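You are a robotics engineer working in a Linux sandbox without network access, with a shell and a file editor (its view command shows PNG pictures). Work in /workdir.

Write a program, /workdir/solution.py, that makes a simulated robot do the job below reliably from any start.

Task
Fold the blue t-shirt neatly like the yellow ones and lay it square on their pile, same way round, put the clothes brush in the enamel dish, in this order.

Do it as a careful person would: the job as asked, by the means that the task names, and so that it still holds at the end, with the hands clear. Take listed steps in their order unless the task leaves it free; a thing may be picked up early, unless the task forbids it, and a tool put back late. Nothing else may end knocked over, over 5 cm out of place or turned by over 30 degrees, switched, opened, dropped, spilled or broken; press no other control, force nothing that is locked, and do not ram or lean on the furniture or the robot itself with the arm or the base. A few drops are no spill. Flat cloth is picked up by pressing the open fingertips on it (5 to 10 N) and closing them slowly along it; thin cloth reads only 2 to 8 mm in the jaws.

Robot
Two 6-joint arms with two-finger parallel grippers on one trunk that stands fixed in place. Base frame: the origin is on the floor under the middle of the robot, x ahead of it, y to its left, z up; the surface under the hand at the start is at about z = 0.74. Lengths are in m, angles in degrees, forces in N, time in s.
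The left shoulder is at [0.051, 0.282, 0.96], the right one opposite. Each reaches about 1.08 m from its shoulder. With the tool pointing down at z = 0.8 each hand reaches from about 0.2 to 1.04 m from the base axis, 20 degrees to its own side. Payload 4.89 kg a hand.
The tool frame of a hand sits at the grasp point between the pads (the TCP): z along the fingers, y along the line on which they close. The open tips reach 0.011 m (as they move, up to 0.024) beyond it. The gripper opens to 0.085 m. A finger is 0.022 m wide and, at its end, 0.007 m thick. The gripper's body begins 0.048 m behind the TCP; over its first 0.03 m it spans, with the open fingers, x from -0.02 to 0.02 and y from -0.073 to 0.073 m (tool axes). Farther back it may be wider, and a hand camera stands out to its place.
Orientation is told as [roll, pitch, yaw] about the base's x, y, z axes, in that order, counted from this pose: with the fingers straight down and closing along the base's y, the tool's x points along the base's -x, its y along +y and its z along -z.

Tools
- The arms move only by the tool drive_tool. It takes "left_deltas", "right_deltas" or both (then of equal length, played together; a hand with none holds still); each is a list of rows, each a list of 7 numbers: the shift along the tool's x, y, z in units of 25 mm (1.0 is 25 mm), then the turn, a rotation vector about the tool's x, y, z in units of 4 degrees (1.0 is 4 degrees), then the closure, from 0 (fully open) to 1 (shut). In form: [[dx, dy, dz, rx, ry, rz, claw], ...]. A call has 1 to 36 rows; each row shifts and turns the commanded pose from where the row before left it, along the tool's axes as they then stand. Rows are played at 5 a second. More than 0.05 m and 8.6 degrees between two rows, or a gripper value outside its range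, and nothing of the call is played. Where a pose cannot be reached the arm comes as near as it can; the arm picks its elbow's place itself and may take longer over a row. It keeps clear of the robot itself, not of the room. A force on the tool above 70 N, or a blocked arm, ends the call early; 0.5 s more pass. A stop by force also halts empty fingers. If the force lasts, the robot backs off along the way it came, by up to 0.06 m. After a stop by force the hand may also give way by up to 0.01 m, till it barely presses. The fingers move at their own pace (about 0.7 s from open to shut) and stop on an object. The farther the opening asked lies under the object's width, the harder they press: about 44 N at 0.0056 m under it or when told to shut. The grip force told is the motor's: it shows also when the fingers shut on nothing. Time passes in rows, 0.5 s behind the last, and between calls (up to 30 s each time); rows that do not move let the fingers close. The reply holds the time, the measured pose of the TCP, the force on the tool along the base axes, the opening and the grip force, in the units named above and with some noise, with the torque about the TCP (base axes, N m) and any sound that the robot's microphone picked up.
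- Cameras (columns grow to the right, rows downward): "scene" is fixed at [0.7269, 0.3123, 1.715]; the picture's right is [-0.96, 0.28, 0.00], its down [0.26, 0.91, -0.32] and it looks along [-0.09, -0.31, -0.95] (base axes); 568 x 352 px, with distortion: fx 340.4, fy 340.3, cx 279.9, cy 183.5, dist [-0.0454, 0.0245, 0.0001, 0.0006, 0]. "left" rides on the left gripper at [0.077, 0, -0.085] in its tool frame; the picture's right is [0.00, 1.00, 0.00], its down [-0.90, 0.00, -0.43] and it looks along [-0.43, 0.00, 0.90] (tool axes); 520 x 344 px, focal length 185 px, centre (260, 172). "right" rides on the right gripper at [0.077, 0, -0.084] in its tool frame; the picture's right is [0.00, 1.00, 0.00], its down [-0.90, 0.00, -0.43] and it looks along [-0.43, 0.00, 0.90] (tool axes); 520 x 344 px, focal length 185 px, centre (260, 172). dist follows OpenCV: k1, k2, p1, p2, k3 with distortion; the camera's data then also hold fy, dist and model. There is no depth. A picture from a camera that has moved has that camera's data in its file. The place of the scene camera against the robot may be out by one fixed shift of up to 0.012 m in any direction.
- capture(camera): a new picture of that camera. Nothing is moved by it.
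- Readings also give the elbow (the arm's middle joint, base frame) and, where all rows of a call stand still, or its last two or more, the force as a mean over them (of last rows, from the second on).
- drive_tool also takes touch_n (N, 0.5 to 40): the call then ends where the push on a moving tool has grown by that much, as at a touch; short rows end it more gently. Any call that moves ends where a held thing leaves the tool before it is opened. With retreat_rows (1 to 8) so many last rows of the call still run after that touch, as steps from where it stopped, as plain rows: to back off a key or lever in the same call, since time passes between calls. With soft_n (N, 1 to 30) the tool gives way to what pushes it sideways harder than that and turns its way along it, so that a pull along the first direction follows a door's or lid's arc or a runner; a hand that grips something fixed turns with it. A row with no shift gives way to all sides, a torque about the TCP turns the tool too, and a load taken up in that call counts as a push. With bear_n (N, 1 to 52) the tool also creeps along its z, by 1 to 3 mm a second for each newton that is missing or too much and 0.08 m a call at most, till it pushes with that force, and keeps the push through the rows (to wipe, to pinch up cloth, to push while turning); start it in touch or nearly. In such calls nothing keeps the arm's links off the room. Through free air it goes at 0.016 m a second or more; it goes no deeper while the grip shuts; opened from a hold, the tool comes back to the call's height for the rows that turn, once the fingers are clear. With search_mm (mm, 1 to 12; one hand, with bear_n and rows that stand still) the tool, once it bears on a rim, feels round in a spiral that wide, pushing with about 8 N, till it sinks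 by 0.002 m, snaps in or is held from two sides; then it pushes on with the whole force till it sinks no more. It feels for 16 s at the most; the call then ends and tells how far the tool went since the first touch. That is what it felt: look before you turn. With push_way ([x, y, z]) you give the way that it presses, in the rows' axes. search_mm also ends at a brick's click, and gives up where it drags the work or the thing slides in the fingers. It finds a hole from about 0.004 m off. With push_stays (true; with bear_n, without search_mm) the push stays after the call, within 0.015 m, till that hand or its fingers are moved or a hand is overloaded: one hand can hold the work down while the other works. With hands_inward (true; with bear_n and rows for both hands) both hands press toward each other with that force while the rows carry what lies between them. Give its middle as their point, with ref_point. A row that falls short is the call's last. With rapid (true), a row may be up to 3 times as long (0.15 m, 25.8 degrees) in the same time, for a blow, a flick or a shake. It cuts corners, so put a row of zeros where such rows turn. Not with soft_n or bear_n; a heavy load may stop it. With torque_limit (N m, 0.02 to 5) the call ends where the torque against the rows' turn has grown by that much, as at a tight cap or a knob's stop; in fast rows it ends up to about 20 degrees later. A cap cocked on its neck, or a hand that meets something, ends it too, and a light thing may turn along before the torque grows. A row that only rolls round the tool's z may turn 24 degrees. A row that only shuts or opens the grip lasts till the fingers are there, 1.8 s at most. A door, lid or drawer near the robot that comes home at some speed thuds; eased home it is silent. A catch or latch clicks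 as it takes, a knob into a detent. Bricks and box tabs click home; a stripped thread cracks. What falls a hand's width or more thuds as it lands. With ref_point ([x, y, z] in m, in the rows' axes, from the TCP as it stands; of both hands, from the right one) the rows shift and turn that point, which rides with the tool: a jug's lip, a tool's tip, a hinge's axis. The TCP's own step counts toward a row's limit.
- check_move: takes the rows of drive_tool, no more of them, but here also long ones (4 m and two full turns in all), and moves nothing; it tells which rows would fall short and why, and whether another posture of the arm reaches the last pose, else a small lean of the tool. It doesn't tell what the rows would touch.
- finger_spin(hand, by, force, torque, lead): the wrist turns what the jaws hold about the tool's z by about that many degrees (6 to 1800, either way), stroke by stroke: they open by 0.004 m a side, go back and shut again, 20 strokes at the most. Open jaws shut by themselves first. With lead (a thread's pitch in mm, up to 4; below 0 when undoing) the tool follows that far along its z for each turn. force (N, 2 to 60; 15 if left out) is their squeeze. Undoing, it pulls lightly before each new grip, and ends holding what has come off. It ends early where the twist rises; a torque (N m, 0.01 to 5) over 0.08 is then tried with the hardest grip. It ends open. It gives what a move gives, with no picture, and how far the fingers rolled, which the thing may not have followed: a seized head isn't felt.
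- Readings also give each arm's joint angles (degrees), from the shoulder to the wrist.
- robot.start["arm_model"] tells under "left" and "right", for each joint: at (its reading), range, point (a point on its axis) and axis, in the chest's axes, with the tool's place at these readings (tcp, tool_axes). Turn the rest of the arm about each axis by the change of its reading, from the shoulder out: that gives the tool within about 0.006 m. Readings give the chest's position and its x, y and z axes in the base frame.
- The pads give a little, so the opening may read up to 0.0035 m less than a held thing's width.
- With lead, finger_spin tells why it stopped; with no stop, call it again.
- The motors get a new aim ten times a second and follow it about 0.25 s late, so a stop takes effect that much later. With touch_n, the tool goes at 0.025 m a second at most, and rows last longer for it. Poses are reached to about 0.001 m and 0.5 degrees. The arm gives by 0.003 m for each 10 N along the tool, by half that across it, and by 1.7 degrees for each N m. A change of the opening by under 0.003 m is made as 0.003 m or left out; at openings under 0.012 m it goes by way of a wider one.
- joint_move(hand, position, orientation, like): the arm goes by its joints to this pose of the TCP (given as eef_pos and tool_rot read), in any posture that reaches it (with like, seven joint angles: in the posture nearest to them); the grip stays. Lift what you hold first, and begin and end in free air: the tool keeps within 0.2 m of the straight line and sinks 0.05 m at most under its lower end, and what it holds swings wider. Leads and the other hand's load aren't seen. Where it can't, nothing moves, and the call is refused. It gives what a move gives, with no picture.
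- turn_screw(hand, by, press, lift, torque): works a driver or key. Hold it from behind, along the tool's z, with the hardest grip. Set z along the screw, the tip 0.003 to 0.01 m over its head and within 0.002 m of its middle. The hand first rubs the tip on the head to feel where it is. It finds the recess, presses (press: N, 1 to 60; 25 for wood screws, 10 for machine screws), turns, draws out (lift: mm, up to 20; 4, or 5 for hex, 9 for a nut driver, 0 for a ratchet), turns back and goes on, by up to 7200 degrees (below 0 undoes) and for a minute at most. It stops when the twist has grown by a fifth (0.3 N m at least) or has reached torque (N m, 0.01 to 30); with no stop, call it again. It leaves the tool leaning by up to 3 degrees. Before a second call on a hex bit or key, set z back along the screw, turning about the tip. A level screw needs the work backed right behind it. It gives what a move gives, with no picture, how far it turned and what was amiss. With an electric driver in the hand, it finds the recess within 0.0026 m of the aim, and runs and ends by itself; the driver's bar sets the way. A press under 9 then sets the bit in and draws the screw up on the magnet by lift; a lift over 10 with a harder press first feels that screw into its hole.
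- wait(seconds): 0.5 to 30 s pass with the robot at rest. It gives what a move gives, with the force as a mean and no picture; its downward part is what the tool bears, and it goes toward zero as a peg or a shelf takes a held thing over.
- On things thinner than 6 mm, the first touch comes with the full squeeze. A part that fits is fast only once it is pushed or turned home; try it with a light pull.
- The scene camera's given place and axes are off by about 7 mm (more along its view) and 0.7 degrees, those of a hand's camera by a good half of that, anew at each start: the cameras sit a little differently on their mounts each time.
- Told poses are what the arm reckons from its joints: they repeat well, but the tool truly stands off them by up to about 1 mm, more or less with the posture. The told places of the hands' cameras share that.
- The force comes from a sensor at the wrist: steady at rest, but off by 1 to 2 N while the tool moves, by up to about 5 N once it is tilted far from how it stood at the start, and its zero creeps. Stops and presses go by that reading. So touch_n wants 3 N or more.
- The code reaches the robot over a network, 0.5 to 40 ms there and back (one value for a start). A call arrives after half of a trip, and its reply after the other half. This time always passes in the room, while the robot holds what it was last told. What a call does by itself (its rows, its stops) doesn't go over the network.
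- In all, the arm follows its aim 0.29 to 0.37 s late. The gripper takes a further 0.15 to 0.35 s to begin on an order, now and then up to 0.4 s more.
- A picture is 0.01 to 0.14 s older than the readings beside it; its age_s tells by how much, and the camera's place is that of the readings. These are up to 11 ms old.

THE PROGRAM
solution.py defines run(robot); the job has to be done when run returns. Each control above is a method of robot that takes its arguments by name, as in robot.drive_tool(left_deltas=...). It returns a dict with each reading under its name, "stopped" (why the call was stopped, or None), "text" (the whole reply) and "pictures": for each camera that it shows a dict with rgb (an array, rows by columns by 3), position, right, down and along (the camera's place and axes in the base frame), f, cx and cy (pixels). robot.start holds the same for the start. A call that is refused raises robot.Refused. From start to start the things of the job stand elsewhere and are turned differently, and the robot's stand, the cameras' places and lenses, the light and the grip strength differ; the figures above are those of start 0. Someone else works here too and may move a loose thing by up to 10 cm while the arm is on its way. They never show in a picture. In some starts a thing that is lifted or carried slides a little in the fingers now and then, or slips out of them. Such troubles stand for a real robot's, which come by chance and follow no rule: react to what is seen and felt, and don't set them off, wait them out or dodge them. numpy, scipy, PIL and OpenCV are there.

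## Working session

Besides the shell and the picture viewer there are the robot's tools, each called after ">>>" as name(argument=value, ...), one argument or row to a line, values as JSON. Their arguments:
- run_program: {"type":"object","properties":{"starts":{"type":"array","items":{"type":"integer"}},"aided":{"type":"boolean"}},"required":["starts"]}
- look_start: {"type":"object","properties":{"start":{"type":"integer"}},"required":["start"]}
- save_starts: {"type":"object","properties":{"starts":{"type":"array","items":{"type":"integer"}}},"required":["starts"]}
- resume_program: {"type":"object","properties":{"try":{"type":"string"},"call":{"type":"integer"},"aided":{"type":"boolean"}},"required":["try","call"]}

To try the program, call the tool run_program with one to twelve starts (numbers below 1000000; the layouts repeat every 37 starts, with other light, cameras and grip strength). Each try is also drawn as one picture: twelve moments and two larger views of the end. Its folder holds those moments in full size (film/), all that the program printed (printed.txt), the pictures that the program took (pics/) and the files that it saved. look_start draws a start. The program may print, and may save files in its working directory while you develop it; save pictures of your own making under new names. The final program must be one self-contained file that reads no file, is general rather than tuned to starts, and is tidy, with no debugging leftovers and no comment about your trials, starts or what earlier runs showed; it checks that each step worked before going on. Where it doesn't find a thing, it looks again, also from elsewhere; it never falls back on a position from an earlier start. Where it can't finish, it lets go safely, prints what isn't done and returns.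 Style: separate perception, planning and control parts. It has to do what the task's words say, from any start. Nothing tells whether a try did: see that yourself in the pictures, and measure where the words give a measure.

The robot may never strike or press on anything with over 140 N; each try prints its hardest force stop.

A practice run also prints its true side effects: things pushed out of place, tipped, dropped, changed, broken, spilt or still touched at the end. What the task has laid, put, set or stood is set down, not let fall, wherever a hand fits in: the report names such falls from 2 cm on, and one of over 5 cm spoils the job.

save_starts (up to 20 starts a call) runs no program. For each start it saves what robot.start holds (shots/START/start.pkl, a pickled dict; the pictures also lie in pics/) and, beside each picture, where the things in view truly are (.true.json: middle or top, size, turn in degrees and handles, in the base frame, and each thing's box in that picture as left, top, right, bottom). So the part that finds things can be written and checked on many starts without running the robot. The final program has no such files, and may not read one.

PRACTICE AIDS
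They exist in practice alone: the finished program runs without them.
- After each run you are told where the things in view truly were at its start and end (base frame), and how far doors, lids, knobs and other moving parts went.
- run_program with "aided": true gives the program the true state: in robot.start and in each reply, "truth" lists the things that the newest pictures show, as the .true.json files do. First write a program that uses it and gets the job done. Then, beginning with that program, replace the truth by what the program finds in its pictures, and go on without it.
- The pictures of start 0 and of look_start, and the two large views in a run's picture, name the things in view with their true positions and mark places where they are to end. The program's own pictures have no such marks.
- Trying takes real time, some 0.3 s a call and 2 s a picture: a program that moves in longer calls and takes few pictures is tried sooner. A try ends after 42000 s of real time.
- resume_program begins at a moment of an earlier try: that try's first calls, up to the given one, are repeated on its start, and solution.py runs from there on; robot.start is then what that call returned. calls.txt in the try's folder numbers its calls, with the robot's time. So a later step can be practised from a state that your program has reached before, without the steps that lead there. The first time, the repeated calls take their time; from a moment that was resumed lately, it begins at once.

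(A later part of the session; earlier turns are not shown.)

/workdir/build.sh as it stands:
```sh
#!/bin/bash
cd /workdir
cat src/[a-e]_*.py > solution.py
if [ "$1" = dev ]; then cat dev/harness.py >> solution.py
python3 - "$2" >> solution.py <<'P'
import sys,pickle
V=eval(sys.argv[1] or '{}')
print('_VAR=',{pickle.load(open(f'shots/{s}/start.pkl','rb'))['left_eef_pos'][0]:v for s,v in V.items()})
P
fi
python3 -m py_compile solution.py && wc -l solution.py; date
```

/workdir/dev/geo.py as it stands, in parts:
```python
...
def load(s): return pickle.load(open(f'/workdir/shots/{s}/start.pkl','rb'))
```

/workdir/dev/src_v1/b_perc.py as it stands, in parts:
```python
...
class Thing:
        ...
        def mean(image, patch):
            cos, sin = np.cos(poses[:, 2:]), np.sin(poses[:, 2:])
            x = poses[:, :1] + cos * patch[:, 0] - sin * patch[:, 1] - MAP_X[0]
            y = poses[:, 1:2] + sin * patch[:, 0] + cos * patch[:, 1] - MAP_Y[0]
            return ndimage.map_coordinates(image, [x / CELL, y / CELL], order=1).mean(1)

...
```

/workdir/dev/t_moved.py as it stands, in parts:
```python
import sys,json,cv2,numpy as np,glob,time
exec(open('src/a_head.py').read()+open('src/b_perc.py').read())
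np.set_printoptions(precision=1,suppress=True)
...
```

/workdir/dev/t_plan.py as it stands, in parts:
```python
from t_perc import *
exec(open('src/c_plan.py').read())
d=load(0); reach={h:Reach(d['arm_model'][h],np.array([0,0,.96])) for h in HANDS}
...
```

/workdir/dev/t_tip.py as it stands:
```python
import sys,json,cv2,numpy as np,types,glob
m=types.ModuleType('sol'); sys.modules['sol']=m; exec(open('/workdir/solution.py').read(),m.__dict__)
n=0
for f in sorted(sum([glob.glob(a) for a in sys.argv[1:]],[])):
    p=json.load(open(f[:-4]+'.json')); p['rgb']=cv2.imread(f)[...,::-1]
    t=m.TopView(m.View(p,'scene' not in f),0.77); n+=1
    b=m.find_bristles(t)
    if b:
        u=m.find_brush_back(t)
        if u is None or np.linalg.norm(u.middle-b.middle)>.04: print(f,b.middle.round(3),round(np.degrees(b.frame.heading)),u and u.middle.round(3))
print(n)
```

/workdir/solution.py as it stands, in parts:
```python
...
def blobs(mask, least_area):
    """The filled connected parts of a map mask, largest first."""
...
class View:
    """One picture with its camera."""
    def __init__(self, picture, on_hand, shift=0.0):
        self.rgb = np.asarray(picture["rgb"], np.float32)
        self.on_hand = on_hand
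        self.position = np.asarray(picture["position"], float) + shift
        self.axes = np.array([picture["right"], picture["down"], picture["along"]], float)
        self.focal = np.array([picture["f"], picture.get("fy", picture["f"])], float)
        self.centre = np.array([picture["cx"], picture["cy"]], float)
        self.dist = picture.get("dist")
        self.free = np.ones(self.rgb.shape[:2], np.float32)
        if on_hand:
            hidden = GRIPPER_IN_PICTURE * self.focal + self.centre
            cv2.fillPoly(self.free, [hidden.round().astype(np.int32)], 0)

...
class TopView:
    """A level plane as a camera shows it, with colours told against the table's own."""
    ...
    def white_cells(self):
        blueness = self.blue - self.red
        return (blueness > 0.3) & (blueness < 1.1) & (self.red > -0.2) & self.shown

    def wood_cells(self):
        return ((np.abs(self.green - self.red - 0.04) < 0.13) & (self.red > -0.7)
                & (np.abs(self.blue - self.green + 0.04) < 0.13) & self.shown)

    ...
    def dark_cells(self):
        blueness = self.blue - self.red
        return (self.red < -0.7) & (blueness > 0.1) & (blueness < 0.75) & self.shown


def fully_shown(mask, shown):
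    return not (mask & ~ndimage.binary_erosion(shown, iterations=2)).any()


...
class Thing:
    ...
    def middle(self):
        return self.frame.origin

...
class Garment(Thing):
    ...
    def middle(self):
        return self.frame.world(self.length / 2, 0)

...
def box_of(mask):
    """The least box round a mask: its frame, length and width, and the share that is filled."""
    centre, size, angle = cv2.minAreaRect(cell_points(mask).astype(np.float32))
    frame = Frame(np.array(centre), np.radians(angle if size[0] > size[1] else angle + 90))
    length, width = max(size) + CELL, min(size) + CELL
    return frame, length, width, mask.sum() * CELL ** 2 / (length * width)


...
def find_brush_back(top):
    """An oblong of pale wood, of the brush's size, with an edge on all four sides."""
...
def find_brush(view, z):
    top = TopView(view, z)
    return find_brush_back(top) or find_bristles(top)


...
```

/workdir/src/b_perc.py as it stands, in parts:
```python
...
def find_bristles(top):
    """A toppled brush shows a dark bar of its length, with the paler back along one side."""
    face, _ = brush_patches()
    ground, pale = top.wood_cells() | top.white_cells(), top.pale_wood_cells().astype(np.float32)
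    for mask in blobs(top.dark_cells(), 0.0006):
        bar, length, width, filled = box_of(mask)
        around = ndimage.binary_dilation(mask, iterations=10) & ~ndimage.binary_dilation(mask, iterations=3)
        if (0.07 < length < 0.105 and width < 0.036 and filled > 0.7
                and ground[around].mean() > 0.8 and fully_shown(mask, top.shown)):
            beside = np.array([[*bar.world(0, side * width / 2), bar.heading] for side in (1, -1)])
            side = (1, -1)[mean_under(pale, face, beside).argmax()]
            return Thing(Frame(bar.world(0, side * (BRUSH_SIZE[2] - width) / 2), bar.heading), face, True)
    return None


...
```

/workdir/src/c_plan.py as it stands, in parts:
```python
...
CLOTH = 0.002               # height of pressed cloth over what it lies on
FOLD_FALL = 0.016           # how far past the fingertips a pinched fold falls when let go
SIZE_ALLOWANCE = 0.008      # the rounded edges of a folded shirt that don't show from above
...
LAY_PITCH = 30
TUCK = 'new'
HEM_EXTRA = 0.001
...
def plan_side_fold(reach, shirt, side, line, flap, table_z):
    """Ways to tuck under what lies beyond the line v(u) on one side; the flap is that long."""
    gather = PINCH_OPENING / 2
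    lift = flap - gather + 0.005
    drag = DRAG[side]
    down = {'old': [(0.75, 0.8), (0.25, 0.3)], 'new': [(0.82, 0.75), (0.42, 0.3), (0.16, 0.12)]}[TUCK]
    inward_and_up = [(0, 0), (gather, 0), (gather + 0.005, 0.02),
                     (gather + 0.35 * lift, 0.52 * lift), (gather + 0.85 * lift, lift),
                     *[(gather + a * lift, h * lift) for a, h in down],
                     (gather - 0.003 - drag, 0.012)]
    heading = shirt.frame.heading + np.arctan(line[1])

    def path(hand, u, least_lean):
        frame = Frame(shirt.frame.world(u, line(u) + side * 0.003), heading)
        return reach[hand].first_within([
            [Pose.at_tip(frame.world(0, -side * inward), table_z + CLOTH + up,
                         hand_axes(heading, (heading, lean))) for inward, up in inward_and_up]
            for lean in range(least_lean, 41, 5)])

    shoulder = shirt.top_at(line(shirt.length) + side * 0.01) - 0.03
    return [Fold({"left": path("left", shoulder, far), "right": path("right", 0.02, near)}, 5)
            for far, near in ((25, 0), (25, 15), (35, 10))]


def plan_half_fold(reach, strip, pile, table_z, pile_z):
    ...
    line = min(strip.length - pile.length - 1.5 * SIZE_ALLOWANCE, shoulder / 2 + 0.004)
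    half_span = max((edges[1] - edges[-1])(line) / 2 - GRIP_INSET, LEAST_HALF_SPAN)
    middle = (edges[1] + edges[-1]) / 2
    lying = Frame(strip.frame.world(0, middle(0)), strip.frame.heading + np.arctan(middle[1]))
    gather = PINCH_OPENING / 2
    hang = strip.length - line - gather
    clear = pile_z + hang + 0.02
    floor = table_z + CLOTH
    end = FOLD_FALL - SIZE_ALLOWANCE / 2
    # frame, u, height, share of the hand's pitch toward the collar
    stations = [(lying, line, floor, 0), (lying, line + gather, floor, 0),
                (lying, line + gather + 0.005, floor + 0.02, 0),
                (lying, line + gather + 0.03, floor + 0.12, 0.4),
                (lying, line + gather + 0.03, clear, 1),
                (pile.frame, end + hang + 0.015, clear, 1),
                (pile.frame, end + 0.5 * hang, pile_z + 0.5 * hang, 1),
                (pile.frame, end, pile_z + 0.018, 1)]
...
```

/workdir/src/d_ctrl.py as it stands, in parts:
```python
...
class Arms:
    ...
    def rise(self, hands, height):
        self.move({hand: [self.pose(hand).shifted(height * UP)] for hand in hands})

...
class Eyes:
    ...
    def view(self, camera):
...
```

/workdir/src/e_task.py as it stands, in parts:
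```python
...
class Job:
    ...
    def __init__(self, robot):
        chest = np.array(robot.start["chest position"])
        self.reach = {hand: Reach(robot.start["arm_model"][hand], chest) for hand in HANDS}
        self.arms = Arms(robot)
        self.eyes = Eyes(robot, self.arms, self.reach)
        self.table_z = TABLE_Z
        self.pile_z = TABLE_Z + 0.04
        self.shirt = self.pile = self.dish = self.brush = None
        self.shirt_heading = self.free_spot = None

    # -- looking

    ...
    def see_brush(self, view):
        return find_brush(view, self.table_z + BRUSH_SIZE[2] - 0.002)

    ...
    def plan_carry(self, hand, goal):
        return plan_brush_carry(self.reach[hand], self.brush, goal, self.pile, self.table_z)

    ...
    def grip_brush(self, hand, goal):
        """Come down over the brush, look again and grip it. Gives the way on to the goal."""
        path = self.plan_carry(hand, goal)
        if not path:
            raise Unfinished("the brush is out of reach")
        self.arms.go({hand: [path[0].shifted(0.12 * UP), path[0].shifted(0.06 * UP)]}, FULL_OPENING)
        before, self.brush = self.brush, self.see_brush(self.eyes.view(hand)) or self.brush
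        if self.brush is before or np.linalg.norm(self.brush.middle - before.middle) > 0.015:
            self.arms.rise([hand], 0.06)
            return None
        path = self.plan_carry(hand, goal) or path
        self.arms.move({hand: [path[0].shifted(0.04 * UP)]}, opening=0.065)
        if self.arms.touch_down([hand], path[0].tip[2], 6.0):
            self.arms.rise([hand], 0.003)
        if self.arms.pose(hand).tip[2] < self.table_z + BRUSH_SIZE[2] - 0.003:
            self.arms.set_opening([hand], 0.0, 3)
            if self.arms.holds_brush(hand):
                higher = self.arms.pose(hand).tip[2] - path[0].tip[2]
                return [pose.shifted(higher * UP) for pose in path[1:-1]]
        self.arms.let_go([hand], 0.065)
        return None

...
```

>>> run_program(
  starts=[2,5,11,14,28,30,33,34],
  aided=true,
)

```text
start 2: the program ran to its end; ended at 44 s after 26 calls; force stops 0; side effects: none; picture: runs/011_start2/film.png
truly, at the start (base frame, m): blue t-shirt middle [0.776, 0.24, 0.742], its own corners (two of the hem, then the upper outer ends) [[0.545, 0.407, 0.742], [0.545, 0.074, 0.742], [0.891, -0.012, 0.743], [0.891, 0.492, 0.743]], the middle of its top edge [0.979, 0.24, 0.742], 100% lying open; clothes brush middle [0.667, 0.588, 0.755], turned -170.0 degrees; enamel dish top [0.9, -0.14, 0.744], turned -90.0 degrees; folded yellow t-shirt middle [0.659, -0.123, 0.771], turned -95.0 degrees; folded yellow t-shirt middle [0.668, -0.136, 0.75], turned -98.0 degrees
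truly, at the end (base frame, m): blue t-shirt middle [0.776, 0.24, 0.742], its own corners (two of the hem, then the upper outer ends) [[0.545, 0.407, 0.742], [0.545, 0.074, 0.742], [0.891, -0.012, 0.743], [0.891, 0.492, 0.743]], the middle of its top edge [0.979, 0.24, 0.742], 100% lying open; clothes brush middle [0.705, 0.724, 0.757], turned 90.0 degrees; enamel dish top [0.9, -0.14, 0.744], turned -90.0 degrees; coconut bar middle [0.76, 0.775, 0.749], turned -87.0 degrees; peanut sweet middle [0.64, 0.775, 0.749], turned -87.0 degrees; green mailer right inner wall middle [0.661, 0.903, 0.741], turned to 0.0 degrees (shut 90.0, open 0.0); green mailer right wall top middle [0.661, 0.935, 0.741], turned to 0.0 degrees (shut 90.0, open 0.0); green mailer right outer wall middle [0.661, 0.967, 0.741], turned to -0.0 degrees (shut 90.0, open 0.0); green mailer right back ear middle [0.742, 0.976, 0.741], turned to 0.0 degrees (shut 90.0, open 0.0); green mailer right front ear middle [0.579, 0.976, 0.741], turned to -0.0 degrees (shut 90.0, open 0.0); green mailer right lid wing middle [0.826, 0.987, 0.741], turned to 0.0 degrees (shut 90.0, open 0.0); green mailer back wall middle [0.744, 1.09, 0.741], turned to -0.0 degrees (shut 90.0, open 0.0); green mailer middle [0.661, 1.09, 0.741], turned -90.0 degrees; green mailer lid middle [0.825, 1.09, 0.741], turned to -0.0 degrees (shut 90.0, open 0.0); green mailer front wall middle [0.578, 1.09, 0.741], turned to 0.0 degrees (shut 90.0, open 0.0)
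truly, parts that move: green mailer right inner wall turns from 90 (shut) to 0 (open) degrees: 0 at the start, 0 to 0 on the way, 0 at the end; green mailer right wall top turns from 90 (shut) to 0 (open) degrees: 0 at the start, 0 to 0 on the way, 0 at the end; green mailer right outer wall turns from 90 (shut) to 0 (open) degrees: -0 at the start, -0 to -0 on the way, -0 at the end; green mailer right back ear turns from 90 (shut) to 0 (open) degrees: 0 at the start, 0 to 0 on the way, 0 at the end; green mailer right front ear turns from 90 (shut) to 0 (open) degrees: -0 at the start, -0 to -0 on the way, -0 at the end; green mailer right lid wing turns from 90 (shut) to 0 (open) degrees: 0 at the start, 0 to 0 on the way, 0 at the end; green mailer back wall turns from 90 (shut) to 0 (open) degrees: -0 at the start, -0 to -0 on the way, -0 at the end; green mailer front wall turns from 90 (shut) to 0 (open) degrees: 0 at the start, 0 to 0 on the way, 0 at the end
found [0.703 0.705] 172
grip True 0.0299
carried True
found [0.706 0.726]

start 5: the program ran to its end; ended at 41 s after 26 calls; force stops 0; side effects: none; picture: runs/011_start5/film.png
truly, at the start (base frame, m): blue t-shirt middle [0.776, 0.09, 0.742], its own corners (two of the hem, then the upper outer ends) [[0.545, 0.257, 0.742], [0.545, -0.076, 0.742], [0.891, -0.162, 0.743], [0.891, 0.342, 0.743]], the middle of its top edge [0.979, 0.09, 0.742], 100% lying open; clothes brush middle [0.599, 0.386, 0.755], turned 178.0 degrees; enamel dish top [0.9, -0.29, 0.744], turned -90.0 degrees; folded yellow t-shirt middle [0.669, -0.281, 0.771], turned -89.0 degrees; folded yellow t-shirt middle [0.68, -0.289, 0.75], turned -92.0 degrees; peanut sweet middle [0.64, 0.625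, 0.749], turned -87.0 degrees; coconut bar middle [0.76, 0.625, 0.749], turned -87.0 degrees; green mailer right inner wall middle [0.661, 0.753, 0.741], turned to 0.0 degrees (shut 90.0, open 0.0); enamel dish middle [0.9, -0.29, 0.75], turned -90.0 degrees; green mailer right wall top middle [0.661, 0.785, 0.741], turned to 0.0 degrees (shut 90.0, open 0.0)
truly, at the end (base frame, m): 
truly, parts that move: green mailer right inner wall turns from 90 (shut) to 0 (open) degrees: 0 at the start, 0 to 0 on the way, 0 at the end; green mailer right wall top turns from 90 (shut) to 0 (open) degrees: 0 at the start, 0 to 0 on the way, 0 at the end; green mailer right outer wall turns from 90 (shut) to 0 (open) degrees: -0 at the start, -0 to -0 on the way, -0 at the end; green mailer right front ear turns from 90 (shut) to 0 (open) degrees: -0 at the start, -0 to -0 on the way, -0 at the end; green mailer right back ear turns from 90 (shut) to 0 (open) degrees: 0 at the start, 0 to 0 on the way, 0 at the end; green mailer right lid wing turns from 90 (shut) to 0 (open) degrees: 0 at the start, 0 to 0 on the way, 0 at the end
found [0.711 0.378] 159
grip True 0.0338
carried True
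found [0.712 0.396]

start 11: the program ran to its end; ended at 38 s after 28 calls; force stops 0; side effects: none; picture: runs/011_start11/film.png
truly, at the start (base frame, m): blue t-shirt middle [0.776, 0.14, 0.742], its own corners (two of the hem, then the upper outer ends) [[0.545, 0.307, 0.742], [0.545, -0.026, 0.742], [0.891, -0.112, 0.743], [0.891, 0.392, 0.743]], the middle of its top edge [0.979, 0.14, 0.742], 100% lying open; clothes brush middle [0.657, 0.487, 0.755], turned 100.0 degrees; enamel dish top [0.9, -0.24, 0.744], turned -90.0 degrees; folded yellow t-shirt middle [0.666, -0.218, 0.771], turned -82.0 degrees; folded yellow t-shirt middle [0.68, -0.22, 0.75], turned -85.0 degrees; peanut sweet middle [0.64, 0.675, 0.749], turned -87.0 degrees; coconut bar middle [0.76, 0.675, 0.749], turned -87.0 degrees; green mailer right inner wall middle [0.661, 0.803, 0.741], turned to 0.0 degrees (shut 90.0, open 0.0); green mailer right wall top middle [0.661, 0.835, 0.741], turned to 0.0 degrees (shut 90.0, open 0.0)
truly, at the end (base frame, m): blue t-shirt middle [0.776, 0.14, 0.742], its own corners (two of the hem, then the upper outer ends) [[0.545, 0.307, 0.742], [0.545, -0.026, 0.742], [0.891, -0.112, 0.743], [0.891, 0.392, 0.743]], the middle of its top edge [0.979, 0.14, 0.742], 100% lying open; clothes brush middle [0.673, 0.476, 0.755], turned -90.0 degrees; enamel dish top [0.9, -0.24, 0.744], turned -90.0 degrees; peanut sweet middle [0.64, 0.675, 0.749], turned -87.0 degrees; coconut bar middle [0.76, 0.675, 0.749], turned -87.0 degrees; green mailer right inner wall middle [0.661, 0.803, 0.741], turned to 0.0 degrees (shut 90.0, open 0.0); green mailer right wall top middle [0.661, 0.835, 0.741], turned to 0.0 degrees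 (shut 90.0, open 0.0); green mailer right outer wall middle [0.661, 0.867, 0.741], turned to -0.0 degrees (shut 90.0, open 0.0)
truly, parts that move: green mailer right inner wall turns from 90 (shut) to 0 (open) degrees: 0 at the start, 0 to 0 on the way, 0 at the end; green mailer right wall top turns from 90 (shut) to 0 (open) degrees: 0 at the start, 0 to 0 on the way, 0 at the end; green mailer right outer wall turns from 90 (shut) to 0 (open) degrees: -0 at the start, -0 to -0 on the way, -0 at the end; green mailer right back ear turns from 90 (shut) to 0 (open) degrees: 0 at the start, 0 to 0 on the way, 0 at the end; green mailer right front ear turns from 90 (shut) to 0 (open) degrees: -0 at the start, -0 to -0 on the way, -0 at the end; green mailer right lid wing turns from 90 (shut) to 0 (open) degrees: 0 at the start, 0 to 0 on the way, 0 at the end; green mailer back wall turns from 90 (shut) to 0 (open) degrees: -0 at the start, -0 to -0 on the way, -0 at the end; green mailer front wall turns from 90 (shut) to 0 (open) degrees: 0 at the start, 0 to 0 on the way, 0 at the end
found [0.67  0.456] 180
grip True 0.034
carried True
found [0.672 0.476]

start 14: the program ran to its end; ended at 41 s after 26 calls; force stops 0; side effects: none; picture: runs/011_start14/film.png
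truly, at the start (base frame, m): blue t-shirt middle [0.776, 0.09, 0.742], its own corners (two of the hem, then the upper outer ends) [[0.545, 0.257, 0.742], [0.545, -0.076, 0.742], [0.891, -0.162, 0.743], [0.891, 0.342, 0.743]], the middle of its top edge [0.979, 0.09, 0.742], 100% lying open; clothes brush middle [0.687, 0.393, 0.755], turned -172.0 degrees; enamel dish top [0.9, -0.29, 0.744], turned -90.0 degrees; folded yellow t-shirt middle [0.655, -0.31, 0.771], turned -85.0 degrees; folded yellow t-shirt middle [0.669, -0.315, 0.75], turned -88.0 degrees; peanut sweet middle [0.64, 0.625, 0.749], turned -87.0 degrees; coconut bar middle [0.76, 0.625, 0.749], turned -87.0 degrees; enamel dish middle [0.9, -0.29, 0.75], turned -90.0 degrees
truly, at the end (base frame, m): blue t-shirt middle [0.776, 0.09, 0.742], its own corners (two of the hem, then the upper outer ends) [[0.545, 0.257, 0.742], [0.545, -0.076, 0.742], [0.891, -0.162, 0.743], [0.891, 0.342, 0.743]], the middle of its top edge [0.979, 0.09, 0.742], 100% lying open; clothes brush middle [0.694, 0.484, 0.755], turned -90.0 degrees; enamel dish top [0.9, -0.29, 0.744], turned -90.0 degrees; peanut sweet middle [0.64, 0.625, 0.749], turned -87.0 degrees; coconut bar middle [0.76, 0.625, 0.749], turned -87.0 degrees; green mailer right inner wall middle [0.661, 0.753, 0.741], turned to 0.0 degrees (shut 90.0, open 0.0); green mailer right wall top middle [0.661, 0.785, 0.741], turned to 0.0 degrees (shut 90.0, open 0.0); folded yellow t-shirt middle [0.655, -0.31, 0.771], turned -85.0 degrees; folded yellow t-shirt middle [0.669, -0.315, 0.75], turned -88.0 degrees; green mailer right outer wall middle [0.661, 0.817, 0.741], turned to -0.0 degrees (shut 90.0, open 0.0); green mailer right back ear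 middle [0.742, 0.826, 0.741], turned to 0.0 degrees (shut 90.0, open 0.0); green mailer right front ear middle [0.579, 0.826, 0.741], turned to -0.0 degrees (shut 90.0, open 0.0); green mailer right lid wing middle [0.826, 0.837, 0.741], turned to 0.0 degrees (shut 90.0, open 0.0)
truly, parts that move: green mailer right inner wall turns from 90 (shut) to 0 (open) degrees: 0 at the start, 0 to 0 on the way, 0 at the end; green mailer right wall top turns from 90 (shut) to 0 (open) degrees: 0 at the start, 0 to 0 on the way, 0 at the end; green mailer right outer wall turns from 90 (shut) to 0 (open) degrees: -0 at the start, -0 to -0 on the way, -0 at the end; green mailer right back ear turns from 90 (shut) to 0 (open) degrees: 0 at the start, 0 to 0 on the way, 0 at the end; green mailer right front ear turns from 90 (shut) to 0 (open) degrees: -0 at the start, -0 to -0 on the way, -0 at the end; green mailer right lid wing turns from 90 (shut) to 0 (open) degrees: 0 at the start, 0 to 0 on the way, 0 at the end
found [0.693 0.464] 153
grip True 0.0337
carried True
found [0.694 0.484]

start 28: the program ran to its end; ended at 41 s after 39 calls; force stops 0; side effects: tee brush was dropped, not set down; clothes brush was let fall 9 cm into its place; picture: runs/011_start28/film.png
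truly, at the start (base frame, m): blue t-shirt middle [0.776, 0.14, 0.742], its own corners (two of the hem, then the upper outer ends) [[0.545, 0.307, 0.742], [0.545, -0.026, 0.742], [0.891, -0.112, 0.743], [0.891, 0.392, 0.743]], the middle of its top edge [0.979, 0.14, 0.742], 100% lying open; clothes brush middle [0.696, 0.484, 0.755], turned 60.0 degrees; enamel dish top [0.9, -0.24, 0.744], turned -90.0 degrees; folded yellow t-shirt middle [0.655, -0.222, 0.771], turned -91.0 degrees; folded yellow t-shirt middle [0.665, -0.231, 0.75], turned -93.0 degrees; peanut sweet middle [0.64, 0.675, 0.749], turned -87.0 degrees; enamel dish middle [0.9, -0.24, 0.75], turned -90.0 degrees; coconut bar middle [0.76, 0.675, 0.749], turned -87.0 degrees
truly, at the end (base frame, m): blue t-shirt middle [0.776, 0.14, 0.742], its own corners (two of the hem, then the upper outer ends) [[0.545, 0.307, 0.742], [0.545, -0.026, 0.742], [0.891, -0.112, 0.743], [0.891, 0.392, 0.743]], the middle of its top edge [0.979, 0.14, 0.742], 100% lying open; clothes brush middle [0.693, 0.651, 0.755], turned -41.0 degrees; enamel dish top [0.9, -0.24, 0.744], turned -90.0 degrees; peanut sweet middle [0.638, 0.679, 0.749], turned -86.0 degrees; coconut bar middle [0.76, 0.675, 0.749], turned -87.0 degrees; green mailer right inner wall middle [0.661, 0.803, 0.741], turned to 0.0 degrees (shut 90.0, open 0.0); green mailer right wall top middle [0.661, 0.835, 0.741], turned to 0.0 degrees (shut 90.0, open 0.0); green mailer right outer wall middle [0.661, 0.867, 0.741], turned to -0.0 degrees (shut 90.0, open 0.0); green mailer right back ear middle [0.742, 0.876, 0.741], turned to 0.0 degrees (shut 90.0, open 0.0); green mailer right front ear middle [0.579, 0.876, 0.741], turned to -0.0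 degrees (shut 90.0, open 0.0); green mailer right lid wing middle [0.826, 0.887, 0.741], turned to 0.0 degrees (shut 90.0, open 0.0); green mailer middle [0.661, 0.99, 0.741], turned -90.0 degrees; green mailer back wall middle [0.744, 0.99, 0.741], turned to -0.0 degrees (shut 90.0, open 0.0); green mailer front wall middle [0.578, 0.99, 0.741], turned to 0.0 degrees (shut 90.0, open 0.0); green mailer lid middle [0.825, 0.99, 0.741], turned to -0.0 degrees (shut 90.0, open 0.0); folded yellow t-shirt middle [0.655, -0.222, 0.771], turned -91.0 degrees
truly, parts that move: green mailer right inner wall turns from 90 (shut) to 0 (open) degrees: 0 at the start, 0 to 0 on the way, 0 at the end; green mailer right wall top turns from 90 (shut) to 0 (open) degrees: 0 at the start, 0 to 0 on the way, 0 at the end; green mailer right outer wall turns from 90 (shut) to 0 (open) degrees: -0 at the start, -0 to -0 on the way, -0 at the end; green mailer right back ear turns from 90 (shut) to 0 (open) degrees: 0 at the start, 0 to 0 on the way, 0 at the end; green mailer right front ear turns from 90 (shut) to 0 (open) degrees: -0 at the start, -0 to -0 on the way, -0 at the end; green mailer right lid wing turns from 90 (shut) to 0 (open) degrees: 0 at the start, 0 to 0 on the way, 0 at the end; green mailer back wall turns from 90 (shut) to 0 (open) degrees: -0 at the start, -0 to -0 on the way, -0 at the end; green mailer front wall turns from 90 (shut) to 0 (open) degrees: 0 at the start, 0 to 0 on the way, 0 at the end
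found [0.692 0.652] 49
grip False 0.0853
found [0.699 0.65 ] 45
grip False 0.0853
found [0.695 0.655] 45
grip False 0.0853
found [0.695 0.654]

start 30: the program ran to its end; ended at 38 s after 28 calls; force stops 0; side effects: none; picture: runs/011_start30/film.png
truly, at the start (base frame, m): blue t-shirt middle [0.776, 0.14, 0.742], its own corners (two of the hem, then the upper outer ends) [[0.545, 0.307, 0.742], [0.545, -0.026, 0.742], [0.891, -0.112, 0.743], [0.891, 0.392, 0.743]], the middle of its top edge [0.979, 0.14, 0.742], 100% lying open; clothes brush middle [0.683, 0.457, 0.755], turned -99.0 degrees; enamel dish top [0.9, -0.24, 0.744], turned -90.0 degrees; folded yellow t-shirt middle [0.655, -0.195, 0.771], turned -88.0 degrees; folded yellow t-shirt middle [0.666, -0.203, 0.75], turned -91.0 degrees; peanut sweet middle [0.64, 0.675, 0.749], turned -87.0 degrees; coconut bar middle [0.76, 0.675, 0.749], turned -87.0 degrees
truly, at the end (base frame, m): blue t-shirt middle [0.776, 0.14, 0.742], its own corners (two of the hem, then the upper outer ends) [[0.545, 0.307, 0.742], [0.545, -0.026, 0.742], [0.891, -0.112, 0.743], [0.891, 0.392, 0.743]], the middle of its top edge [0.979, 0.14, 0.742], 100% lying open; clothes brush middle [0.688, 0.463, 0.755], turned 90.0 degrees; enamel dish top [0.9, -0.24, 0.744], turned -90.0 degrees; peanut sweet middle [0.64, 0.675, 0.749], turned -87.0 degrees; coconut bar middle [0.76, 0.675, 0.749], turned -87.0 degrees; green mailer right inner wall middle [0.661, 0.803, 0.741], turned to 0.0 degrees (shut 90.0, open 0.0); green mailer right wall top middle [0.661, 0.835, 0.741], turned to 0.0 degrees (shut 90.0, open 0.0)
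truly, parts that move: green mailer right inner wall turns from 90 (shut) to 0 (open) degrees: 0 at the start, 0 to 0 on the way, 0 at the end; green mailer right wall top turns from 90 (shut) to 0 (open) degrees: 0 at the start, 0 to 0 on the way, 0 at the end; green mailer right outer wall turns from 90 (shut) to 0 (open) degrees: -0 at the start, -0 to -0 on the way, -0 at the end; green mailer right back ear turns from 90 (shut) to 0 (open) degrees: 0 at the start, 0 to 0 on the way, 0 at the end; green mailer right lid wing turns from 90 (shut) to 0 (open) degrees: 0 at the start, 0 to 0 on the way, 0 at the end
found [0.687 0.442] 178
grip True 0.0338
carried True
found [0.687 0.462]

start 33: the program ran to its end; ended at 48 s after 35 calls; force stops 0; side effects: none; picture: runs/011_start33/film.png
truly, at the start (base frame, m): blue t-shirt middle [0.776, 0.14, 0.742], its own corners (two of the hem, then the upper outer ends) [[0.545, 0.307, 0.742], [0.545, -0.026, 0.742], [0.891, -0.112, 0.743], [0.891, 0.392, 0.743]], the middle of its top edge [0.979, 0.14, 0.742], 100% lying open; clothes brush middle [0.739, 0.465, 0.755], turned -38.0 degrees; enamel dish top [0.9, -0.24, 0.744], turned -90.0 degrees; folded yellow t-shirt middle [0.67, -0.196, 0.771], turned -89.0 degrees; folded yellow t-shirt middle [0.681, -0.204, 0.75], turned -92.0 degrees; peanut sweet middle [0.64, 0.675, 0.749], turned -87.0 degrees; coconut bar middle [0.76, 0.675, 0.749], turned -87.0 degrees; enamel dish middle [0.9, -0.24, 0.75], turned -90.0 degrees
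truly, at the end (base frame, m): blue t-shirt middle [0.776, 0.14, 0.742], its own corners (two of the hem, then the upper outer ends) [[0.545, 0.307, 0.742], [0.545, -0.026, 0.742], [0.891, -0.112, 0.743], [0.891, 0.392, 0.743]], the middle of its top edge [0.979, 0.14, 0.742], 100% lying open; clothes brush middle [0.698, 0.647, 0.765], turned 93.0 degrees; enamel dish top [0.9, -0.24, 0.744], turned -90.0 degrees; peanut sweet middle [0.64, 0.676, 0.749], turned -87.0 degrees; coconut bar middle [0.761, 0.676, 0.749], turned -87.0 degrees; green mailer right inner wall middle [0.661, 0.803, 0.741], turned to 0.0 degrees (shut 90.0, open 0.0); green mailer right wall top middle [0.661, 0.835, 0.741], turned to 0.0 degrees (shut 90.0, open 0.0); green mailer right outer wall middle [0.661, 0.867, 0.741], turned to -0.0 degrees (shut 90.0, open 0.0); green mailer right back ear middle [0.742, 0.876, 0.741], turned to 0.0 degrees (shut 90.0, open 0.0); green mailer right front ear middle [0.579, 0.876, 0.741], turned to -0.0 degrees (shut 90.0, open 0.0); green mailer right lid wing middle [0.826, 0.887, 0.741], turned to 0.0 degrees (shut 90.0, open 0.0); green mailer middle [0.661, 0.99, 0.741], turned -90.0 degrees; green mailer back wall middle [0.744, 0.99, 0.741], turned to -0.0 degrees (shut 90.0, open 0.0); green mailer front wall middle [0.578, 0.99, 0.741], turned to 0.0 degrees (shut 90.0, open 0.0); green mailer lid middle [0.825, 0.99, 0.741], turned to -0.0 degrees (shut 90.0, open 0.0)
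truly, parts that move: green mailer right inner wall turns from 90 (shut) to 0 (open) degrees: 0 at the start, 0 to 0 on the way, 0 at the end; green mailer right wall top turns from 90 (shut) to 0 (open) degrees: 0 at the start, 0 to 0 on the way, 0 at the end; green mailer right outer wall turns from 90 (shut) to 0 (open) degrees: -0 at the start, -0 to -0 on the way, -0 at the end; green mailer right back ear turns from 90 (shut) to 0 (open) degrees: 0 at the start, 0 to 0 on the way, 0 at the end; green mailer right lid wing turns from 90 (shut) to 0 (open) degrees: 0 at the start, 0 to 0 on the way, 0 at the end; green mailer right front ear turns from 90 (shut) to 0 (open) degrees: -0 at the start, -0 to -0 on the way, -0 at the end; green mailer back wall turns from 90 (shut) to 0 (open) degrees: -0 at the start, -0 to -0 on the way, -0 at the end; green mailer front wall turns from 90 (shut) to 0 (open) degrees: 0 at the start, 0 to 0 on the way, 0 at the end
found [0.698 0.616] 172
grip False 0.0649
found [0.696 0.624] 176
grip True 0.0341
carried True
found [0.7  0.65]

start 34: the program ran to its end; ended at 37 s after 26 calls; force stops 0; side effects: none; picture: runs/011_start34/film.png
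truly, at the start (base frame, m): blue t-shirt middle [0.826, 0.14, 0.742], its own corners (two of the hem, then the upper outer ends) [[0.595, 0.307, 0.742], [0.595, -0.026, 0.742], [0.941, -0.112, 0.743], [0.941, 0.392, 0.743]], the middle of its top edge [1.029, 0.14, 0.742], 100% lying open; clothes brush middle [0.83, 0.441, 0.755], turned -117.0 degrees; enamel dish top [0.95, -0.24, 0.744], turned -90.0 degrees; folded yellow t-shirt middle [0.707, -0.217, 0.771], turned -89.0 degrees; folded yellow t-shirt middle [0.718, -0.226, 0.75], turned -92.0 degrees; peanut sweet middle [0.69, 0.675, 0.749], turned -87.0 degrees
truly, at the end (base frame, m): 
truly, parts that move: green mailer right inner wall turns from 90 (shut) to 0 (open) degrees: 0 at the start, 0 to 0 on the way, 0 at the end; green mailer right wall top turns from 90 (shut) to 0 (open) degrees: 0 at the start, 0 to 0 on the way, 0 at the end; green mailer right back ear turns from 90 (shut) to 0 (open) degrees: 0 at the start, 0 to 0 on the way, 0 at the end; green mailer right outer wall turns from 90 (shut) to 0 (open) degrees: -0 at the start, -0 to -0 on the way, -0 at the end; green mailer right lid wing turns from 90 (shut) to 0 (open) degrees: 0 at the start, 0 to 0 on the way, 0 at the end; green mailer right front ear turns from 90 (shut) to 0 (open) degrees: -0 at the start, -0 to -0 on the way, -0 at the end
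found [0.708 0.446] 9
grip True 0.0339
carried True
found [0.746 0.466]
```

```bash
cd /workdir && for s in 28 33 34 2; do echo $s; grep "==\|truth" runs/011_start$s/log.txt | cut -c1-110; ls runs/011_start$s/pics | grep left.png | tr '\n' ' '; done; python3 - <<'E'
import glob,cv2,numpy as np
ims=[]
for s,ks in ((28,(-3,-2)),(33,(-5,-4)),(34,(-3,-2)),(2,(-3,-2))):
    fs=sorted(glob.glob(f'runs/011_start{s}/pics/*_left.png'))
    for k in ks:
        im=cv2.imread(fs[k])[::-1,::-1].copy(); cv2.putText(im,f'{s} '+fs[k][-12:-9],(4,16),0,.6,(0,255,255),2); ims.append(im[:,60:460])
cv2.imwrite('view/m.png',np.vstack([np.hstack(ims[k:k+4]) for k in range(0,8,4)]))
E
```

```text
28
== brush (call 4) T(o=[0.6968 0.4855] hd=150.0 True)
   truth brush {'centre': [0.696, 0.484, 0.755], 'yaw': 60.0, 'tilt': 0}
== grip (call 9) True T(o=[0.6965 0.4848] hd=147.9 True)
== brush (call 15) T(o=[0.6923 0.6521] hd=49.1 True)
   truth brush {'centre': [0.693, 0.651, 0.755], 'yaw': -41.0, 'tilt': 180}
== grip (call 18) False T(o=[0.6923 0.6521] hd=49.1 True)
== brush (call 23) T(o=[0.6986 0.6504] hd=45.0 True)
   truth brush {'centre': [0.693, 0.651, 0.755], 'yaw': -41.0, 'tilt': 180}
== grip (call 26) False T(o=[0.6986 0.6504] hd=45.0 True)
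== brush (call 31) T(o=[0.6949 0.6551] hd=45.0 True)
   truth brush {'centre': [0.693, 0.651, 0.755], 'yaw': -41.0, 'tilt': 180}
== grip (call 34) False T(o=[0.6949 0.6551] hd=45.0 True)
== brush (call 39) T(o=[0.6945 0.6541] hd=46.5 True)
   truth brush {'centre': [0.693, 0.651, 0.755], 'yaw': -41.0, 'tilt': 180}
000_left.png 004_left.png 007_left.png 018_left.png 021_left.png 024_left.png 027_left.png 029_left.png 033_left.png 036_left.png 038_left.png 042_left.png 045_left.png 33
== brush (call 4) T(o=[0.7373 0.466 ] hd=50.4 True)
   truth brush {'centre': [0.739, 0.465, 0.755], 'yaw': -38.0, 'tilt': 0}
== grip (call 9) True T(o=[0.738  0.4645] hd=52.6 True)
== brush (call 15) T(o=[0.698  0.6159] hd=171.9 True)
   truth brush {'centre': [0.697, 0.622, 0.762], 'yaw': 83.0, 'tilt': 144}
== grip (call 22) False T(o=[0.6968 0.6175] hd=172.9 True)
== brush (call 24) T(o=[0.6963 0.6244] hd=175.9 True)
   truth brush {'centre': [0.696, 0.616, 0.762], 'yaw': 82.0, 'tilt': 143}
== grip (call 29) True T(o=[0.6956 0.6237] hd=175.9 True)
== brush (call 35) T(o=[0.6998 0.6501] hd=3.3 True)
   truth brush {'centre': [0.698, 0.647, 0.765], 'yaw': 93.0, 'tilt': 167}
000_left.png 004_left.png 007_left.png 018_left.png 020_left.png 029_left.png 031_left.png 043_left.png 34
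== brush (call 4) T(o=[0.8305 0.44  ] hd=153.4 True)
   truth brush {'centre': [0.83, 0.441, 0.755], 'yaw': -117.0, 'tilt': 0}
== grip (call 9) True T(o=[0.8305 0.441 ] hd=153.9 True)
== brush (call 15) T(o=[0.7078 0.4464] hd=9.5 True)
   truth brush {'centre': [0.7, 0.54, 0.842], 'yaw': -90.0, 'tilt': 50}
== grip (call 20) True T(o=[0.7209 0.4528] hd=8.1 True)
== brush (call 26) T(o=[0.746 0.466] hd=-180.0 True)
   truth brush {'centre': [0.746, 0.467, 0.755], 'yaw': 90.0, 'tilt': 180}
000_left.png 004_left.png 007_left.png 018_left.png 020_left.png 032_left.png 2
== brush (call 4) T(o=[0.666  0.5888] hd=100.0 True)
   truth brush {'centre': [0.667, 0.588, 0.755], 'yaw': -170.0, 'tilt': 0}
== grip (call 9) True T(o=[0.6675 0.5873] hd=98.3 True)
== brush (call 15) T(o=[0.7031 0.7054] hd=172.4 True)
   truth brush {'centre': [0.704, 0.705, 0.757], 'yaw': 83.0, 'tilt': 90}
== grip (call 20) True T(o=[0.702  0.7056] hd=172.9 True)
== brush (call 26) T(o=[0.706 0.726] hd=0.0 True)
   truth brush {'centre': [0.705, 0.724, 0.757], 'yaw': 90.0, 'tilt': 90}
000_left.png 004_left.png 007_left.png 020_left.png 022_left.png 033_left.png 
```

View /workdir/view/m.png

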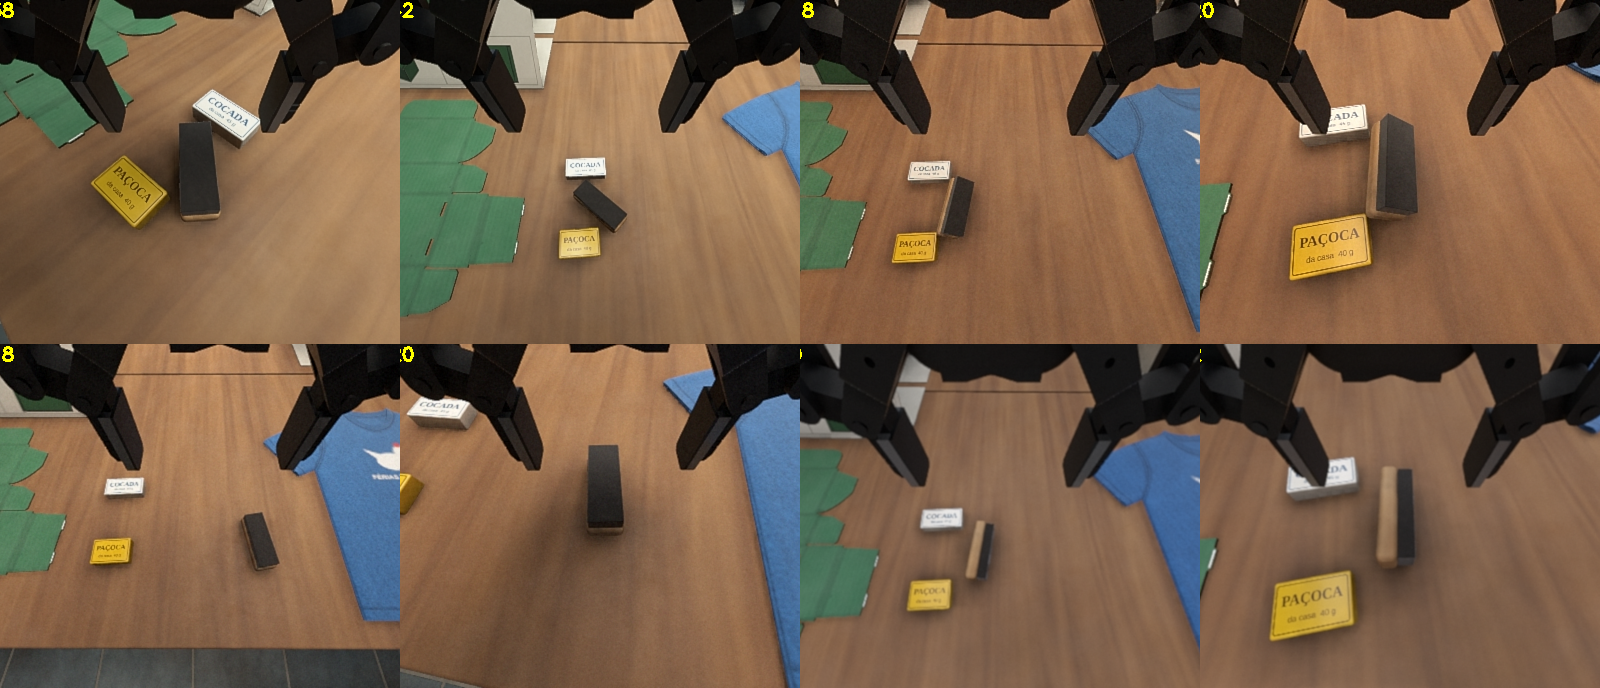

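```bash
cd /workdir && ./build.sh final >/dev/null; cat > dev/t_tip2.py <<'E'
import sys,json,cv2,numpy as np,types,glob
from scipy import ndimage
m=types.ModuleType('sol'); sys.modules['sol']=m; exec(open('/workdir/solution.py').read(),m.__dict__)
ims=[]
for s in (28,33,34,2,5,14,11,30):
  for f in sorted(glob.glob(f'runs/011_start{s}/pics/*_left.png'))[3:]:
    p=json.load(open(f[:-4]+'.json')); p['rgb']=cv2.imread(f)[...,::-1]
    v=m.View(p,True); t=m.TopView(v,0.768); out=[]
    ground=t.wood_cells()|t.white_cells()
    for mask in m.blobs(t.dark_cells(),.0006):
        bar,l,w,fi=m.box_of(mask)
        if l<.15 and bar.origin[0]>.6 and bar.origin[0]<.85:
            around = ndimage.binary_dilation(mask, iterations=10) & ~ndimage.binary_dilation(mask, iterations=3)
            out.append((bar.origin.round(3).tolist(),round(l,3),round(w,3),round(fi,2),round(ground[around].mean(),2),m.fully_shown(mask,t.shown)))
    b=m.find_brush(v,.768); print(s,f[-12:-9],round(p['position'][2],2),b and b.middle.round(3),'back' if m.find_brush_back(t) else '',str(out).replace('np.float32','').replace('np.float64',''))
E
python3 dev/t_tip2.py | cut -c1-190
```

```text
28 018 1.04 [0.694 0.659]  [([0.696, 0.658], 0.09, 0.035, (0.85), (0.88), True)]
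28 021 0.91 None  [([0.694, 0.659], 0.096, 0.034, (0.86), (0.8), True), ([0.625, 0.795], 0.075, 0.027, (0.73), (0.43), False)]
28 024 1.04 None  [([0.623, 0.87], 0.132, 0.058, (0.48), (0.4), False), ([0.642, 0.815], 0.084, 0.062, (0.55), (0.46), True), ([0.699, 0.66], 0.093, 0.037, (0.77), (0.79), True)]
28 027 1.04 [0.696 0.66 ]  [([0.625, 0.871], 0.136, 0.056, (0.49), (0.37), False), ([0.642, 0.806], 0.08, 0.072, (0.5), (0.41), True), ([0.698, 0.658], 0.093, 0.036, (0.81), (0.81), True)]
28 029 0.91 None  [([0.695, 0.659], 0.098, 0.035, (0.83), (0.78), True), ([0.631, 0.797], 0.076, 0.042, (0.72), (0.44), False)]
28 033 1.04 None  [([0.627, 0.87], 0.14, 0.058, (0.55), (0.38), False), ([0.651, 0.814], 0.084, 0.082, (0.59), (0.46), True), ([0.696, 0.657], 0.087, 0.034, (0.88), (0.76), True)]
28 036 1.04 [0.697 0.661]  [([0.625, 0.871], 0.136, 0.056, (0.51), (0.38), False), ([0.65, 0.81], 0.082, 0.078, (0.49), (0.44), True), ([0.699, 0.659], 0.093, 0.036, (0.8), (0.82), True)]
28 038 0.91 None  [([0.694, 0.658], 0.093, 0.034, (0.9), (0.76), True), ([0.629, 0.796], 0.074, 0.04, (0.75), (0.42), False)]
28 042 1.04 None  [([0.625, 0.87], 0.136, 0.058, (0.52), (0.36), False), ([0.644, 0.806], 0.087, 0.074, (0.56), (0.44), True), ([0.699, 0.659], 0.093, 0.038, (0.76), (0.79), True)]
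28 045 1.04 [0.696 0.661]  [([0.625, 0.87], 0.136, 0.058, (0.5), (0.39), False), ([0.649, 0.81], 0.08, 0.078, (0.49), (0.41), True), ([0.699, 0.659], 0.091, 0.036, (0.82), (0.82), True)]
33 018 1.04 [0.699 0.618]  [([0.699, 0.618], 0.091, 0.031, (0.88), (0.93), True)]
33 020 0.91 [0.697 0.617]  [([0.697, 0.619], 0.088, 0.034, (0.78), (0.8), True)]
33 029 1.04 [0.696 0.625]  [([0.696, 0.624], 0.087, 0.032, (0.9), (0.91), True)]
33 031 0.91 [0.698 0.625]  [([0.697, 0.624], 0.091, 0.033, (0.9), (0.89), True)]
33 043 1.04 [0.699 0.652]  [([0.7, 0.65], 0.084, 0.034, (0.88), (0.88), True)]
34 018 1.04 [0.715 0.439]  [([0.715, 0.436], 0.087, 0.036, (0.88), (0.98), True)]
34 020 0.91 [0.731 0.449]  [([0.731, 0.447], 0.08, 0.034, (0.83), (0.81), True)]
34 032 1.04 [0.753 0.46 ]  [([0.753, 0.46], 0.088, 0.03, (0.93), (0.98), True)]
2 020 1.04 [0.699 0.708]  [([0.698, 0.7], 0.084, 0.015, (0.81), (1.0), True)]
2 022 0.91 [0.699 0.708]  [([0.698, 0.701], 0.092, 0.015, (0.83), (1.0), True)]
2 033 1.04 [0.701 0.728]  [([0.701, 0.719], 0.084, 0.012, (0.98), (1.0), True)]
5 019 1.05 [0.712 0.377]  [([0.712, 0.377], 0.087, 0.031, (0.88), (1.0), True)]
5 021 0.91 [0.712 0.376]  [([0.712, 0.377], 0.087, 0.032, (0.87), (1.0), True)]
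5 032 1.04 [0.713 0.396]  [([0.713, 0.397], 0.084, 0.028, (0.98), (1.0), True)]
14 019 1.04 [0.698 0.46 ] back []
14 021 0.91 [0.7   0.458] back []
14 032 1.04 [0.7   0.482] back []
11 018 1.04 [0.67  0.458]  [([0.67, 0.457], 0.082, 0.032, (0.97), (1.0), True)]
11 020 1.04 [0.67  0.452]  [([0.67, 0.454], 0.082, 0.026, (0.98), (1.0), True)]
11 023 0.91 [0.667 0.454]  [([0.667, 0.454], 0.084, 0.03, (0.94), (0.98), True)]
11 034 1.04 [0.672 0.472]  [([0.672, 0.472], 0.082, 0.03, (0.9), (1.0), True)]
30 018 1.04 [0.688 0.446]  [([0.688, 0.448], 0.087, 0.034, (0.91), (1.0), True)]
30 020 1.04 [0.689 0.446]  [([0.689, 0.446], 0.084, 0.03, (0.93), (1.0), True)]
30 023 0.91 [0.688 0.446]  [([0.688, 0.446], 0.087, 0.031, (0.92), (1.0), True)]
30 034 1.04 [0.689 0.466]  [([0.689, 0.466], 0.084, 0.03, (0.93), (1.0), True)]
```

```bash
cd /workdir && python3 - <<'E'
s=open('src/b_perc.py').read()
s=s.replace('''        if (0.07 < length < 0.105 and width < 0.036 and filled > 0.7
                and ground[around].mean() > 0.8 and''','''        if (0.07 < length < 0.115 and width < 0.045 and filled > 0.7
                and ground[around].mean() > 0.65 and''')
open('src/b_perc.py','w').write(s)
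s=open('src/e_task.py').read()
old=s[s.index("        before, self.brush = self.brush, self.see_brush"):s.index("        path = self.plan_carry(hand, goal) or path")]
new='''        before, close_up = self.brush, self.see_brush(self.eyes.view(hand))
        self.brush = close_up or before
        self.close_ups_missed = 0 if close_up else self.close_ups_missed + 1
        if self.close_ups_missed == 1 or np.linalg.norm(self.brush.middle - before.middle) > 0.015:
            self.arms.rise([hand], 0.06)
            return None
'''
s=s.replace(old,new).replace('''        self.shirt_heading = self.free_spot = None
''','''        self.shirt_heading = self.free_spot = None
        self.close_ups_missed = 0
''')
open('src/e_task.py','w').write(s)
s=open('src/c_plan.py').read()
s=s.replace("{'old': [(0.75, 0.8), (0.25, 0.3)], 'new': [(0.82, 0.75), (0.42, 0.3), (0.16, 0.12)]}[TUCK]","{'old': [(0.75, 0.8), (0.25, 0.3)], 'mid': [(0.8, 0.78), (0.33, 0.33), (0.12, 0.13)], 'taut': [(0.78, 0.78), (0.35, 0.45), (0.05, 0.2)], 'new': [(0.82, 0.75), (0.42, 0.3), (0.16, 0.12)]}[TUCK[side]]")
s=s.replace("TUCK = 'new'","TUCK = {1: 'new', -1: 'new'}")
s=s.replace("end = FOLD_FALL - SIZE_ALLOWANCE / 2","end = FOLD_FALL - SIZE_ALLOWANCE / 2")
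s=s.replace("FOLD_FALL = 0.016 ","FOLD_FALL = 0.018 ")
open('src/c_plan.py','w').write(s)
E
./build.sh final; python3 dev/t_tip2.py | grep -c None; python3 dev/t_tip.py 'runs/0[01][0689]_*/pics/*.png' 'shots/*/pics/*.png' 2>&1 | grep -v 010_start25 | tail -30
```

```text
1108 solution.py
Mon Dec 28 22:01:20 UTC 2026
0
runs/009_start15/pics/012_right.png [0.626 0.304] 167 None
runs/010_start27/pics/054_right.png [0.754 0.289] 55 [0.738 0.338]
runs/010_start6/pics/031_right.png [0.678 0.242] 177 None
shots/30/pics/000_right.png [0.666 0.411] 171 [0.68  0.458]
1525
```

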